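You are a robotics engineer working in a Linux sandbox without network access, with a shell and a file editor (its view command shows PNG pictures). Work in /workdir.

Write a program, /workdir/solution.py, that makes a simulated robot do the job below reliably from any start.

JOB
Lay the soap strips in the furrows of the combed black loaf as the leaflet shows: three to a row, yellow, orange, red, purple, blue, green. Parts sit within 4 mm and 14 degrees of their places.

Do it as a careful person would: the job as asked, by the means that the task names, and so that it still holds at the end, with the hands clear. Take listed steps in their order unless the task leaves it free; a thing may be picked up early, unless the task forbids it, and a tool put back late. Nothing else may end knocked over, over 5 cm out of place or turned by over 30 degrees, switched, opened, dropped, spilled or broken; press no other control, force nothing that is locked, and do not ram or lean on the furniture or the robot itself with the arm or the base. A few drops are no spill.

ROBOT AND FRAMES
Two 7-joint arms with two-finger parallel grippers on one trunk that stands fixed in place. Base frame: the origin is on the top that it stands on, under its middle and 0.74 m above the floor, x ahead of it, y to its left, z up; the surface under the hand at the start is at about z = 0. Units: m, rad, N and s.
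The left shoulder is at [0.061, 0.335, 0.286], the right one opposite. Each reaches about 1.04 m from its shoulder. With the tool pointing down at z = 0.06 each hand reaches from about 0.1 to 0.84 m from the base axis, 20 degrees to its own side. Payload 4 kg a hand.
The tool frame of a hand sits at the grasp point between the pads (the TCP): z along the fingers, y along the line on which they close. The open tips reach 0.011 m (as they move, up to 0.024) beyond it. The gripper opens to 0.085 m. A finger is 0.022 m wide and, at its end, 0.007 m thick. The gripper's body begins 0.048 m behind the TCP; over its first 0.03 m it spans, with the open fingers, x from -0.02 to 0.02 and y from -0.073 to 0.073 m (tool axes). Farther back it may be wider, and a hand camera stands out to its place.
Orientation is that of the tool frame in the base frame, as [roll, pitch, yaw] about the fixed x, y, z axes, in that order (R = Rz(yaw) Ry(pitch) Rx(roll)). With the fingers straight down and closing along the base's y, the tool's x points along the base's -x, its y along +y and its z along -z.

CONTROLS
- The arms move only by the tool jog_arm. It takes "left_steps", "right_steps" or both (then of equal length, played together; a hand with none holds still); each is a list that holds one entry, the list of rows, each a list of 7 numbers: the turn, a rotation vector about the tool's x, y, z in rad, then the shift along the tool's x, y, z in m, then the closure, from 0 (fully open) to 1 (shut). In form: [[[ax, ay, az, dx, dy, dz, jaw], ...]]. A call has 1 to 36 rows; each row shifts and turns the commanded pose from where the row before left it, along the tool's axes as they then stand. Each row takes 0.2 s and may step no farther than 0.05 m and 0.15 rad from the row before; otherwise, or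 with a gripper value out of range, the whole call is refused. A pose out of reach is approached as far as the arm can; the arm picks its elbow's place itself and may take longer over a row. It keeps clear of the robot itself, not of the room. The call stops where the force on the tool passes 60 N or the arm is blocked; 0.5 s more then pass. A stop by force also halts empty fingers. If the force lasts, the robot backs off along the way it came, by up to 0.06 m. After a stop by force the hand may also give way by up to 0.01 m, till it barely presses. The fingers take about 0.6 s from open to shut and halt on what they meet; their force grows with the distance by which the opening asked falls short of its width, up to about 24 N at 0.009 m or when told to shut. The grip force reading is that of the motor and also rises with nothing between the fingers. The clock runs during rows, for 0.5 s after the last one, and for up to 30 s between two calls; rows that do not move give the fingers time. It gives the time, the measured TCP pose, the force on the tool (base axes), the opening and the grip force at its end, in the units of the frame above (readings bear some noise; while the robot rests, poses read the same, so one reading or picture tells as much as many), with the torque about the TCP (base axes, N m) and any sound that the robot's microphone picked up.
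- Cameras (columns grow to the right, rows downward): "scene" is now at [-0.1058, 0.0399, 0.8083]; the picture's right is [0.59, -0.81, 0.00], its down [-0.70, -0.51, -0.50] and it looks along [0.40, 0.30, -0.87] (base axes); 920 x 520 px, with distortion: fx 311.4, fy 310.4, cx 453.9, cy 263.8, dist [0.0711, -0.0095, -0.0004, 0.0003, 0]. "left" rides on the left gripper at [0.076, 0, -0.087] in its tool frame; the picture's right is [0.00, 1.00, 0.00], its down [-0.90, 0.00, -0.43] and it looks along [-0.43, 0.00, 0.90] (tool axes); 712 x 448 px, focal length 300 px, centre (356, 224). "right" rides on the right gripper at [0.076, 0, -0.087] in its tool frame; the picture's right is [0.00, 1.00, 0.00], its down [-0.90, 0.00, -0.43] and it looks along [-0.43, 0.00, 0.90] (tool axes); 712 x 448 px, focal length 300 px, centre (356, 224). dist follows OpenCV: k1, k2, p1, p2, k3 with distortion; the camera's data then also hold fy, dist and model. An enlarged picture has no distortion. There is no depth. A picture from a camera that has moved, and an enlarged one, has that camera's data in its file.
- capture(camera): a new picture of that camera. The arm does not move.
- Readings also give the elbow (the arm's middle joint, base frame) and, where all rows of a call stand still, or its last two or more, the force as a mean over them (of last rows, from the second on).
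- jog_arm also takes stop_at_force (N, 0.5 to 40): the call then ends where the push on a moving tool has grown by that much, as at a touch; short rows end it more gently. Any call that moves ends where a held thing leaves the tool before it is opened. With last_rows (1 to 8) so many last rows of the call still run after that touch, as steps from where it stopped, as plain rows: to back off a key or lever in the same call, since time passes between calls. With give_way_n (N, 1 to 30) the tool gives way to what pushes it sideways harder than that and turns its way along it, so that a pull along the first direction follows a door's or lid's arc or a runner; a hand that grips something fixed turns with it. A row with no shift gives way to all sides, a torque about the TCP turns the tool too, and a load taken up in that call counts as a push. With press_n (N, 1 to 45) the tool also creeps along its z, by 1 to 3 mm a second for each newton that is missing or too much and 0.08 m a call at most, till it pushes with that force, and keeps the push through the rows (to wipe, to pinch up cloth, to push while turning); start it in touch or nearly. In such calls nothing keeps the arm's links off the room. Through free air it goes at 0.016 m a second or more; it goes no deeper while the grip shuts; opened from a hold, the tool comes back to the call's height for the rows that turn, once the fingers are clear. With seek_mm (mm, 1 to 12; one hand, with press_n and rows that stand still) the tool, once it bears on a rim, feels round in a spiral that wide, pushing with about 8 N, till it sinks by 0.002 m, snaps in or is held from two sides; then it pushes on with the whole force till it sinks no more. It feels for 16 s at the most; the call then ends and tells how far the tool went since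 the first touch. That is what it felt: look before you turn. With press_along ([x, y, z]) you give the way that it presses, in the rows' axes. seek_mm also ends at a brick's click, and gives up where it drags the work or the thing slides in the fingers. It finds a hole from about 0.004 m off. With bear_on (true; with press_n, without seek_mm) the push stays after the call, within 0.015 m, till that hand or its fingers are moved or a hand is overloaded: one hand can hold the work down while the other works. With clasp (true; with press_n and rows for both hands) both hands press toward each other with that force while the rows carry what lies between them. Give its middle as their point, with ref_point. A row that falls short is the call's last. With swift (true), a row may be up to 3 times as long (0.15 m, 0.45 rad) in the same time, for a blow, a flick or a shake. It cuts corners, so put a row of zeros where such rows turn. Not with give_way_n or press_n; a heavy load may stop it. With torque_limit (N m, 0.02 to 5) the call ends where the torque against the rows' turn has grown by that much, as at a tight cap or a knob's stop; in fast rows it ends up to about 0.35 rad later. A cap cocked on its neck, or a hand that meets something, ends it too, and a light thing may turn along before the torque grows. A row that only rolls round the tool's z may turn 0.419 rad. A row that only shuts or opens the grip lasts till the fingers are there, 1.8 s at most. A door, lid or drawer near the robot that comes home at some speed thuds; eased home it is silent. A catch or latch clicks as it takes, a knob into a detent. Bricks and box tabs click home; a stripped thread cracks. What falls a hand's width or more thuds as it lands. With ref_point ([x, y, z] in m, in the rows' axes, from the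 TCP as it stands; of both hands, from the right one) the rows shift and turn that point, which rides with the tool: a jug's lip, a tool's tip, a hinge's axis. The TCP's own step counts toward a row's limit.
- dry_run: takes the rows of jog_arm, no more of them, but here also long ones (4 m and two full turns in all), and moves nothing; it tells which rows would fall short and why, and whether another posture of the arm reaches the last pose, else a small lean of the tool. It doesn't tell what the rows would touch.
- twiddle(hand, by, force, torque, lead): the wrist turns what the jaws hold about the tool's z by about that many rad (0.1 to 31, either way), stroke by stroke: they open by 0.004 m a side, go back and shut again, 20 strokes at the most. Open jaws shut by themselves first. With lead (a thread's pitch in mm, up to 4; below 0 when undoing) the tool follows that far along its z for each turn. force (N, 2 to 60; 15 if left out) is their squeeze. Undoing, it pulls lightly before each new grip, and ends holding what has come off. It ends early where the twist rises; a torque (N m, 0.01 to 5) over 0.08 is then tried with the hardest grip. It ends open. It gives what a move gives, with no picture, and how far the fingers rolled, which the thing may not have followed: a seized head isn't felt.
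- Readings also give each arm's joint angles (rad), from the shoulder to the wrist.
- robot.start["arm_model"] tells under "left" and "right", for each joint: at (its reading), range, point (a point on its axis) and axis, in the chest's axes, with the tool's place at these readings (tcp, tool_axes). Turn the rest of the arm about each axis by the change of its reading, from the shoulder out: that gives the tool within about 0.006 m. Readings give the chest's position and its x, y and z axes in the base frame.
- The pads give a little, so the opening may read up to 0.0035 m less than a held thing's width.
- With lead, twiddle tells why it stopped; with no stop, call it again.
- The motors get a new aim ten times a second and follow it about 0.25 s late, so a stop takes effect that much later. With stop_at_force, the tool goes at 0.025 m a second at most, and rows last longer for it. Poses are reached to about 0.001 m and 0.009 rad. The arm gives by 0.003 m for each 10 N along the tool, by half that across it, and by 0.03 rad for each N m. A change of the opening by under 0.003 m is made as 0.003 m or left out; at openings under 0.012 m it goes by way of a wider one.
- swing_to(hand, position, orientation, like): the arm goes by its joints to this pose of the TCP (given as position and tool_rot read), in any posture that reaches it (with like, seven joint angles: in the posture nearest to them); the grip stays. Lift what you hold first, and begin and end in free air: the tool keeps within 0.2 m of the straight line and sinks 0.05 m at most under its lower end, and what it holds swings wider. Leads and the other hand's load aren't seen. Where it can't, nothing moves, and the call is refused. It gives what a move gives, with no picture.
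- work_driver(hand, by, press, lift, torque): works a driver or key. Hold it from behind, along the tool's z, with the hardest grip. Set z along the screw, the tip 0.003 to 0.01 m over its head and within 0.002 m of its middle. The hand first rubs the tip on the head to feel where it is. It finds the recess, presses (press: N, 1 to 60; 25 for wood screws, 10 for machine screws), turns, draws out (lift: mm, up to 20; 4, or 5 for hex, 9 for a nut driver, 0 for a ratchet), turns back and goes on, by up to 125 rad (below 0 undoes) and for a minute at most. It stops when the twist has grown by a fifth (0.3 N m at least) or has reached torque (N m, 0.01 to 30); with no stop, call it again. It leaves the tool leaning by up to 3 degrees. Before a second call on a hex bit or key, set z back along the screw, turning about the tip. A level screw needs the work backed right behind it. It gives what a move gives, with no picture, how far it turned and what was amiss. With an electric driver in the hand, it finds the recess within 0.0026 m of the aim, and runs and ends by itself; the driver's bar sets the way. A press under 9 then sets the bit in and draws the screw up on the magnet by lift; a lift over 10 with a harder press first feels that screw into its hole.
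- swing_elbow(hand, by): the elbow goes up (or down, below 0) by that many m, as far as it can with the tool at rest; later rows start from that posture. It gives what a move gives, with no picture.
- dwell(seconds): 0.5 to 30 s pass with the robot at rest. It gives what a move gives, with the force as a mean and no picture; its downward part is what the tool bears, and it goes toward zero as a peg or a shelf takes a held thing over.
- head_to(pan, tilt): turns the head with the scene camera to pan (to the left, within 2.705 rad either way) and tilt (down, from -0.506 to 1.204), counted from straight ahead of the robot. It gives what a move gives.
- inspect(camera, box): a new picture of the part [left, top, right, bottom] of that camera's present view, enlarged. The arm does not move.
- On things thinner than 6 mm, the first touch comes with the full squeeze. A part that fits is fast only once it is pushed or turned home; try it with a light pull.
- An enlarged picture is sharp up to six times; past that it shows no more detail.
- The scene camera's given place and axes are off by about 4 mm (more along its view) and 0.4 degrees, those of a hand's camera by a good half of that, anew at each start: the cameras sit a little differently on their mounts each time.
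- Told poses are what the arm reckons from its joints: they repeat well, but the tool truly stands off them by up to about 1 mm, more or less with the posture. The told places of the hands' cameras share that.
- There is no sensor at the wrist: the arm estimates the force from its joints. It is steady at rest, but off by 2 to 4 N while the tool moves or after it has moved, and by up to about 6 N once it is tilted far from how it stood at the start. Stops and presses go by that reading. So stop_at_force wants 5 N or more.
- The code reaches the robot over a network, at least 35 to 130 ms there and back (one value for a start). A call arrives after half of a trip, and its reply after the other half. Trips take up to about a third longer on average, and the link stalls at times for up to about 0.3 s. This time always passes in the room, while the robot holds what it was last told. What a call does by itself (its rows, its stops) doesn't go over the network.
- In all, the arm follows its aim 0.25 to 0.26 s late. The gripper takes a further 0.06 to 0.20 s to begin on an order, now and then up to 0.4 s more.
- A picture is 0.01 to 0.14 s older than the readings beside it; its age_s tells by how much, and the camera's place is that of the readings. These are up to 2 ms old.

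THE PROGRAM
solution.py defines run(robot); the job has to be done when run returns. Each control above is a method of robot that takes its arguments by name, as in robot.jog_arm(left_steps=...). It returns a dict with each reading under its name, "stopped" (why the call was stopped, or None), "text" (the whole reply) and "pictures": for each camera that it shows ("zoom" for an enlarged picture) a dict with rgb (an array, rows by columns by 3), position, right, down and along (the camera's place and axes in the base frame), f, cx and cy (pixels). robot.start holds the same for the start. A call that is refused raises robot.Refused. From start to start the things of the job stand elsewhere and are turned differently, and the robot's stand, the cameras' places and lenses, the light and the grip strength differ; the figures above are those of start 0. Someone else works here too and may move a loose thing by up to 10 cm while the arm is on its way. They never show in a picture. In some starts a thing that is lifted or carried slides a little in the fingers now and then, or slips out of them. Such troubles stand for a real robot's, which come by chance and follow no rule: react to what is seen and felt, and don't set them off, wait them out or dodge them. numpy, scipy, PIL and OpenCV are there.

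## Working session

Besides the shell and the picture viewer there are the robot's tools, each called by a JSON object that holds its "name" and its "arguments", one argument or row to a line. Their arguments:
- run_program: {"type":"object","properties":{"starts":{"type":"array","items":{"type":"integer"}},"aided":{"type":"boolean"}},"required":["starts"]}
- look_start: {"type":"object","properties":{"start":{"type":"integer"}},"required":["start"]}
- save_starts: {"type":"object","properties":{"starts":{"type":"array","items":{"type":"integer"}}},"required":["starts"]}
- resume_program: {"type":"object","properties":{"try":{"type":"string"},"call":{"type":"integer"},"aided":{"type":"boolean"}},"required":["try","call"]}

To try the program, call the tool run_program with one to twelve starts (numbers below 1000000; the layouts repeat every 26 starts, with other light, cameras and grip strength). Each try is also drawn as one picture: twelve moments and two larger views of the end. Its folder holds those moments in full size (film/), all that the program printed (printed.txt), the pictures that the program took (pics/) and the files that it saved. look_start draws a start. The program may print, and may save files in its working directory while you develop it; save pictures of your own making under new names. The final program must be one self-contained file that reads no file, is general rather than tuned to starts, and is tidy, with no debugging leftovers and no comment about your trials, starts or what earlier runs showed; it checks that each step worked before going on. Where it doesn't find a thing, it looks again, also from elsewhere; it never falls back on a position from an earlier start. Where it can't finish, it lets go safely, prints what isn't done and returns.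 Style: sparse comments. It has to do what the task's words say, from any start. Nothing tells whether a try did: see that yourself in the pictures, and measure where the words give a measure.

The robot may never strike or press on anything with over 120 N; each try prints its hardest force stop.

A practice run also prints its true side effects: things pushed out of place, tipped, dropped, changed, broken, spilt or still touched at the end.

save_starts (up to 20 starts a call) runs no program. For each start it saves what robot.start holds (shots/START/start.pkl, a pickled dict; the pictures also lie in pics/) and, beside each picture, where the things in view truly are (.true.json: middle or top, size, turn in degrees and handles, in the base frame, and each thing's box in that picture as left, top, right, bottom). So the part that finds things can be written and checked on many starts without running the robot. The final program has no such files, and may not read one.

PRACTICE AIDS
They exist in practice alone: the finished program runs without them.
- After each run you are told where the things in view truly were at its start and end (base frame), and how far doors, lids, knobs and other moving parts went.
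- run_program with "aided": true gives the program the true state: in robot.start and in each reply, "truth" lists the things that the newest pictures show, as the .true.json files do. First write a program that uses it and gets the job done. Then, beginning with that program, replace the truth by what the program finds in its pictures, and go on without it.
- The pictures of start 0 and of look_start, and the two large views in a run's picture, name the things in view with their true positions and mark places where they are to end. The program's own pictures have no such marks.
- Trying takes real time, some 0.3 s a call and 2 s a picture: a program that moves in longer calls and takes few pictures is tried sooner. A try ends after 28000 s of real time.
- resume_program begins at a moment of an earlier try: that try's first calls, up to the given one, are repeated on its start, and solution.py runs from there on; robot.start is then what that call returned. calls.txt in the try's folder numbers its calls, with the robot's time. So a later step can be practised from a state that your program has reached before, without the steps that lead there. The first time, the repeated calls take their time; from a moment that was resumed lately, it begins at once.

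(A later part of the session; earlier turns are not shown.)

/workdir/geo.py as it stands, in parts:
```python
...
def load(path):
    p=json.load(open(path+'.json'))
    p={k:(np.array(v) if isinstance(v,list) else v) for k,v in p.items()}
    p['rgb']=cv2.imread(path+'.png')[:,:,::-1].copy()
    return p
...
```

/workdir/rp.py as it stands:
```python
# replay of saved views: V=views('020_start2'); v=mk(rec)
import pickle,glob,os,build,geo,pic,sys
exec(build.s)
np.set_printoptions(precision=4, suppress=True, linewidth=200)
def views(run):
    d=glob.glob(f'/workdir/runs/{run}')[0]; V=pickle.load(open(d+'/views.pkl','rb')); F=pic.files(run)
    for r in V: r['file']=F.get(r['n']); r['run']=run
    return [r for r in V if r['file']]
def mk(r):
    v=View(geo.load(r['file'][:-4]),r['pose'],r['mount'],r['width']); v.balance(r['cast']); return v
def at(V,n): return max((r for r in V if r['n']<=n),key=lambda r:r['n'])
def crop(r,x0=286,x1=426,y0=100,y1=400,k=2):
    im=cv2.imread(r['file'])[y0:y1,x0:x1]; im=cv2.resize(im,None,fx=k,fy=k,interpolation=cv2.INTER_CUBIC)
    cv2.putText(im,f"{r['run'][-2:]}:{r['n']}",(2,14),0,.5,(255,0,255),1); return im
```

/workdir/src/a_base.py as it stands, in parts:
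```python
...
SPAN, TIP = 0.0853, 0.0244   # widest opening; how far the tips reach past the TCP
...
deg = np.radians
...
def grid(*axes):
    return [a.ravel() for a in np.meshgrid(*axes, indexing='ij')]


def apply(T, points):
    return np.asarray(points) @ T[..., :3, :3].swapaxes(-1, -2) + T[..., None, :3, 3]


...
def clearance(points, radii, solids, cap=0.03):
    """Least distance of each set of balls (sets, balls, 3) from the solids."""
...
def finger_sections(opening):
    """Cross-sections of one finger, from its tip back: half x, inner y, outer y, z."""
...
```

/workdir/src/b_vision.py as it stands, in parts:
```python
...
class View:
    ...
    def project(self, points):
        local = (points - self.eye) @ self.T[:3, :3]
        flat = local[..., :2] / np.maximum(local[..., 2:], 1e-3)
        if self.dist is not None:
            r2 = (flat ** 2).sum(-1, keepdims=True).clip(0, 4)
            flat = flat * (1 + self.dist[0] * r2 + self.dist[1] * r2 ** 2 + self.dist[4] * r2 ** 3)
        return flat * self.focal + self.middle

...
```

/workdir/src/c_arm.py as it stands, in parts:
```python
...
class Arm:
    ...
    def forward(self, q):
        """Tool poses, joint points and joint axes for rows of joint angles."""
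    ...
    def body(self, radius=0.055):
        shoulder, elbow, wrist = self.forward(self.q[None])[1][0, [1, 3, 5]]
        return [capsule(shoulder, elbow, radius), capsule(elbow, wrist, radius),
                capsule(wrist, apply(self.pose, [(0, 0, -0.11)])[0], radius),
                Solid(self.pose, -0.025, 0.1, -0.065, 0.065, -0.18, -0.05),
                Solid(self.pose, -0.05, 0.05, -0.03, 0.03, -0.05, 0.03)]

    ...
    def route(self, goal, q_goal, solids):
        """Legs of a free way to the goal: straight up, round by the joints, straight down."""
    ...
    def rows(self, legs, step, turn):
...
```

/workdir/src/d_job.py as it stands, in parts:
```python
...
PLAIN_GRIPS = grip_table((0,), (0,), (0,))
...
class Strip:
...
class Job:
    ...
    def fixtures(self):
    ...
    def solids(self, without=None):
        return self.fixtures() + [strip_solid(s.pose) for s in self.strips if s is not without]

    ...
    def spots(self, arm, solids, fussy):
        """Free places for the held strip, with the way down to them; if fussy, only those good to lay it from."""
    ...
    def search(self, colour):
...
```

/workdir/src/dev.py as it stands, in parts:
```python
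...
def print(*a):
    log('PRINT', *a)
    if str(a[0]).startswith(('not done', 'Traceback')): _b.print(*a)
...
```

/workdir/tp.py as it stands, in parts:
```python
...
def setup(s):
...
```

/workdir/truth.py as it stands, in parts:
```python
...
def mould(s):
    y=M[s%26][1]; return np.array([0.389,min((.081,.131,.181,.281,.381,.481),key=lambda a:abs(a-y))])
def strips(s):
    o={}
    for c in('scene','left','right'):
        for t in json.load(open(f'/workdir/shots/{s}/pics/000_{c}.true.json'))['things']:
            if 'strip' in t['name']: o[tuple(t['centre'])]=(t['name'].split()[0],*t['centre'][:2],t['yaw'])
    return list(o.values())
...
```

```bash
cd /workdir
cat > t8.py <<'E'
import pickle,glob,sys,build
exec(build.s)
R=[]
for d in sorted(sum((glob.glob(f'runs/{r}_start*') for r in sys.argv[1:]),[])):
    V=pickle.load(open(d+'/views.pkl','rb')); k=0
    for a,b in zip(V,V[1:]):
        if not(a['width']<.003 and b['width']<.003 and a['held'] is None and b['n']-a['n']<=6 and .15<a['pose'][2,3]<.18): continue
        tip=apply(a['pose'],[(0,0,TIP)])[0]; mv=(b['pose']-a['pose'])[:2,3]
        T=[t for t in a['truth'] if t['centre'][2]<.02 and np.linalg.norm(t['centre'][:2]-tip[:2])<.03]
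        if not T or np.linalg.norm(mv)<.01: continue
        t=T[0]; U=[u for u in b['truth'] if u['name']==t['name'] and u['centre'][2]<.02]
        if not U: continue
        u=min(U,key=lambda u:np.linalg.norm(np.array(u['centre'][:2])-t['centre'][:2]-mv/2)); dm=np.array(u['centre'][:2])-t['centre'][:2]
        ax=np.array([np.cos(deg(t['yaw'])),np.sin(deg(t['yaw']))]); n=np.array([-ax[1],ax[0]]); n*=np.sign(n@mv+1e-9); ax*=np.sign(ax@mv+1e-9)
        up=-a['pose'][:3,2]
        k+=1
        if k<7: R.append((round(np.degrees(np.arctan2(n@mv,ax@mv))),f"{d[5:8]}.{d.split('start')[-1]} ang {np.degrees(np.arctan2(n@mv,ax@mv)):.0f} d {np.linalg.norm(mv)*1000:.0f} lean {np.degrees(np.arcsin(up[:2]@n)):.0f}/{np.degrees(np.arcsin(up[:2]@ax)):.0f} as {(tip[:2]-t['centre'][:2])@n*1000:.0f} t{t.get('tilt')} > ax {dm@ax*1000:.0f}/{mv@ax*1000:.0f} lat {dm@n*1000:.0f}/{mv@n*1000:.0f} t{u.get('tilt')}"))
print(len(R)); L=[r[1] for r in sorted(R) if r[0]>12]; print('\n'.join(' | '.join(L[i:i+2]) for i in range(0,len(L),2)))
A=[r[1] for r in R if r[0]<=12]; import re
print('axial',[f"{int(m[1])/int(m[2]):.2f}" for m in (re.search(r'ax (-?\d+)/(\d+)',l) for l in A)])
E
python t8.py 025 026 030
```

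```text
38
025.2 ang 13 d 22 lean -7/2 as 1 t0 > ax -66/21 lat -2/5 t0 | 025.2 ang 13 d 83 lean -4/1 as -0 t0 > ax 72/81 lat 17/18 t0
030.19 ang 31 d 61 lean 15/-0 as 3 t0 > ax 7/52 lat 0/32 t0 | 030.24 ang 32 d 81 lean 15/-1 as -1 t0 > ax 11/68 lat 0/43 t0
030.24 ang 33 d 40 lean 7/-0 as 0 t0 > ax 15/34 lat 1/22 t0 | 030.24 ang 33 d 59 lean 7/-0 as 0 t0 > ax 18/50 lat 2/32 t0
030.24 ang 33 d 79 lean 15/-1 as -0 t0 > ax 9/67 lat 0/43 t0 | 030.24 ang 33 d 80 lean 15/-0 as -0 t0 > ax 7/67 lat 0/43 t0
030.23 ang 42 d 79 lean -4/1 as 3 t0 > ax 53/58 lat 48/53 t0 | 025.2 ang 50 d 21 lean 7/2 as 2 t0 > ax 2/13 lat -0/16 t0
030.24 ang 50 d 28 lean -6/0 as -22 t0 > ax 0/18 lat 0/22 t0 | 030.19 ang 60 d 60 lean 4/-0 as 4 t90 > ax 0/30 lat 0/52 t90
030.19 ang 60 d 61 lean 4/0 as 4 t90 > ax 0/30 lat 0/53 t90 | 030.19 ang 61 d 60 lean 4/-0 as 3 t90 > ax -1/29 lat -1/53 t90
025.3 ang 64 d 20 lean 3/0 as 2 t0 > ax 10/9 lat 16/18 t0 | 030.25 ang 69 d 21 lean 3/-0 as 0 t0 > ax 8/7 lat 17/20 t0
030.34 ang 75 d 403 lean -0/-0 as 4 t0 > ax 0/105 lat 0/390 t0 | 026.8 ang 79 d 21 lean 6/-24 as 4 t0 > ax -0/4 lat 8/20 t90
025.6 ang 83 d 21 lean -0/-0 as 5 t0 > ax 0/2 lat 19/21 t0 | 030.37 ang 87 d 19 lean 13/7 as -1 t0 > ax 0/1 lat 12/19 t90
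030.22 ang 88 d 18 lean 7/-1 as -1 t0 > ax -0/1 lat 11/18 t90 | 025.8 ang 89 d 20 lean -0/0 as -0 t0 > ax 1/0 lat 17/20 t0
026.8 ang 89 d 20 lean 0/0 as -0 t0 > ax 0/0 lat 18/20 t0 | 026.8 ang 89 d 41 lean -0/-0 as -1 t90 > ax -0/1 lat 35/41 t90
026.8 ang 89 d 62 lean 15/-0 as -1 t0 > ax -0/1 lat 12/62 t90 | 030.19 ang 89 d 60 lean 15/-0 as 3 t0 > ax -1/1 lat 12/60 t90
030.34 ang 89 d 21 lean -0/0 as 1 t0 > ax 0/0 lat 17/21 t0 | 030.19 ang 90 d 61 lean 15/-1 as 2 t0 > ax 0/0 lat 0/61 t0
axial ['0.92', '0.90', '0.95', '0.93', '0.85', '0.92', '0.80', '0.82', '-0.85', '0.88']
```

```bash
cd /workdir && cat > t.py <<'E'
from rp import *
V=views('030_start17'); r=at(V,37); v=mk(r)
im=cv2.imread(r['file'])
k=4; x0,x1,y0,y1=270,440,230,400
big=cv2.resize(im[y0:y1,x0:x1],None,fx=k,fy=k,interpolation=cv2.INTER_CUBIC)
big=(255*(big/255.)**.5).astype(np.uint8)
for s in finger_sections(0)[:4]:
    P=np.array([(s[0],-s[2],s[3]),(s[0],s[2],s[3]),(-s[0],s[2],s[3]),(-s[0],-s[2],s[3])])
    p=((v.project(apply(r['pose'],P))-(x0,y0)+.5)*k).astype(np.int32); cv2.polylines(big,[p],True,(0,255,0),1)
r=at(V,29); v=mk(r); im=cv2.imread(r['file']); x0,x1=360,530
b2=cv2.resize(im[y0:y1,x0:x1],None,fx=k,fy=k,interpolation=cv2.INTER_CUBIC); b2=(255*(b2/255.)**.5).astype(np.uint8)
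for s in finger_sections(r['width'])[:4]:
    P=np.array([(s[0],s[1],s[3]),(s[0],s[2],s[3]),(-s[0],s[2],s[3]),(-s[0],s[1],s[3])])
    p=((v.project(apply(r['pose'],P))-(x0,y0)+.5)*k).astype(np.int32); cv2.polylines(b2,[p],True,(0,255,0),1)
cv2.imwrite('t.png',np.hstack([big,b2]))
E
python t.py; ls runs | grep -v "_start" | head; ls runs/023_start*/pics | head -0; ls -d runs/02[23]*
```

```text
runs/022_start2
runs/023_start0
runs/023_start1
runs/023_start10
runs/023_start2
runs/023_start4
runs/023_start5
runs/023_start7
runs/023_start8
```

View /workdir/t.png

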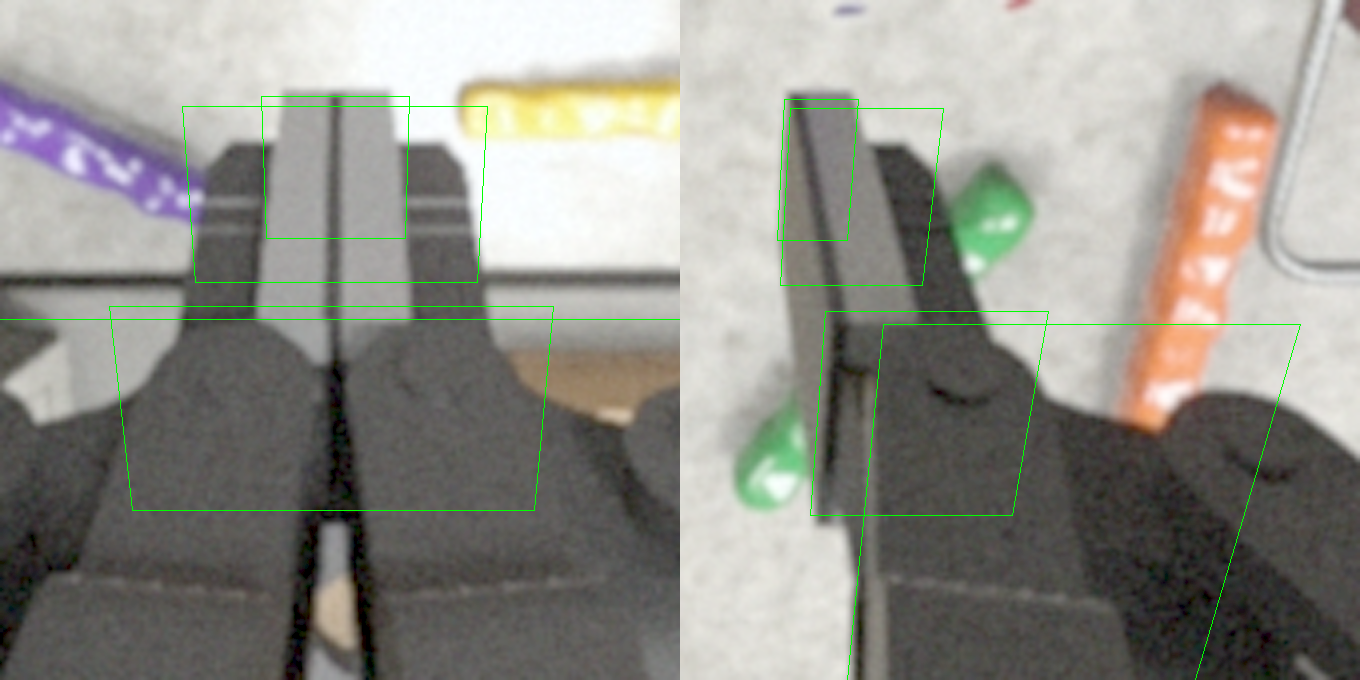

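```bash
cd /workdir
cat >> tp.py <<'E'
def cells(job):
    x, y = grid(np.arange(-0.45, 0.31, 0.03), np.arange(-0.57, 0.58, 0.03))
    c = apply(job.bench, np.c_[x, y, np.full(len(x), 0.012)])
    free = clearance(c[:, None], 0, job.fixtures()) > 0.008
    job.cells, job.seen = c[free], np.ones(free.sum(), bool)
    job.weights = np.where((np.hypot(x, y) < 0.42) & (x < 0.17) & (abs(y) < 0.37), 1, 0.1)[free]
def put(arm,q): arm.q=np.array(q,float); arm.pose=arm.forward(arm.q[None])[0][0]
E
cat > t.py <<'E'
from tp import *
np.set_printoptions(precision=2,suppress=True,linewidth=200)
job=setup(18); cells(job); V=pickle.load(open('runs/030_start18/views.pkl','rb')); r=[r for r in V if r['n']==460][0]
job.strips=[]
for c,p in r['strips']:
    if c!='blue': t=Strip(c,False); t.pose=p; job.strips.append(t)
job.laid={(0,0)}; L,R=job.arms
put(R,[1.864,0.757,0.654,1.504,-0.501,1.056,-2.466]); put(L,[-1.35,.5,0,1.3,0,1.3,0]); L.parked=True
R.held=PLAIN_GRIPS[1][0]; R.opening=0; R.width=.0127
for way in itertools.islice(job.spots(R,job.solids(),True),3):
    print('goal',way.hover[:3,3],way.q_hover)
    for legs in itertools.islice(R.route(way.hover,way.q_hover,job.solids()+L.body(.03)),3):
        P=np.concatenate(legs)[:,:3,3]; print(len(R.rows(legs,.04,.125)),P.min(0),P.max(0))
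E
python t.py
```

```text
(no output)
```

```bash
cd /workdir && cat >> t.py <<'E'
print([a.side for a in job.placers],len(job.strips))
for way in itertools.islice(job.spots(R,job.solids(),False),3):
    print('goal',way.hover[:3,3],way.q_hover)
    for legs in itertools.islice(R.route(way.hover,way.q_hover,job.solids()+L.body(.03)),3):
        P=np.concatenate(legs)[:,:3,3]; print(len(R.rows(legs,.04,.125)),P.min(0),P.max(0))
E
sed -i 's/job.cells, job.seen = c\[free\], np.ones(free.sum(), bool)/job.cells, job.seen = c[free], np.ones(free.sum(), bool); job.seen[0] = False/' tp.py; python t.py; python - <<'E'
import pickle,numpy as np
V=pickle.load(open('/workdir/runs/030_start18/views.pkl','rb')); r=[r for r in V if r['n']==460][0]; print(r['mould'][:2,3],[(c,p[:2,3].round(3)) for c,p in r['strips']])
import sys; sys.path.insert(0,'/workdir'); import truth; print(truth.mould(18))
E
```

```text
['left'] 3
goal [0.24 0.21 0.12] [ 1.25  0.78  0.    1.3   0.    1.06 -2.3 ]
5 [0.1  0.19 0.11] [0.24 0.21 0.12]
11 [0.1  0.19 0.12] [0.24 0.21 0.17]
13 [0.1  0.19 0.12] [0.24 0.21 0.21]
goal [0.24 0.21 0.12] [ 1.25  0.78  0.    1.3   0.    1.06 -2.82]
5 [0.1  0.19 0.11] [0.24 0.21 0.12]
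11 [0.1  0.19 0.12] [0.24 0.21 0.17]
13 [0.1  0.19 0.12] [0.24 0.21 0.21]
goal [0.24 0.18 0.12] [ 1.23  0.72  0.    1.43  0.    0.99 -2.28]
5 [0.1  0.18 0.11] [0.24 0.19 0.12]
11 [0.1  0.18 0.12] [0.24 0.19 0.17]
13 [0.1  0.18 0.12] [0.24 0.19 0.21]
[0.38909663 0.18103255] [('blue', array([0.106, 0.195])), ('green', array([0.235, 0.007])), ('green', array([ 0.176, -0.114])), ('green', array([0.271, 0.4  ]))]
[0.389 0.181]
```

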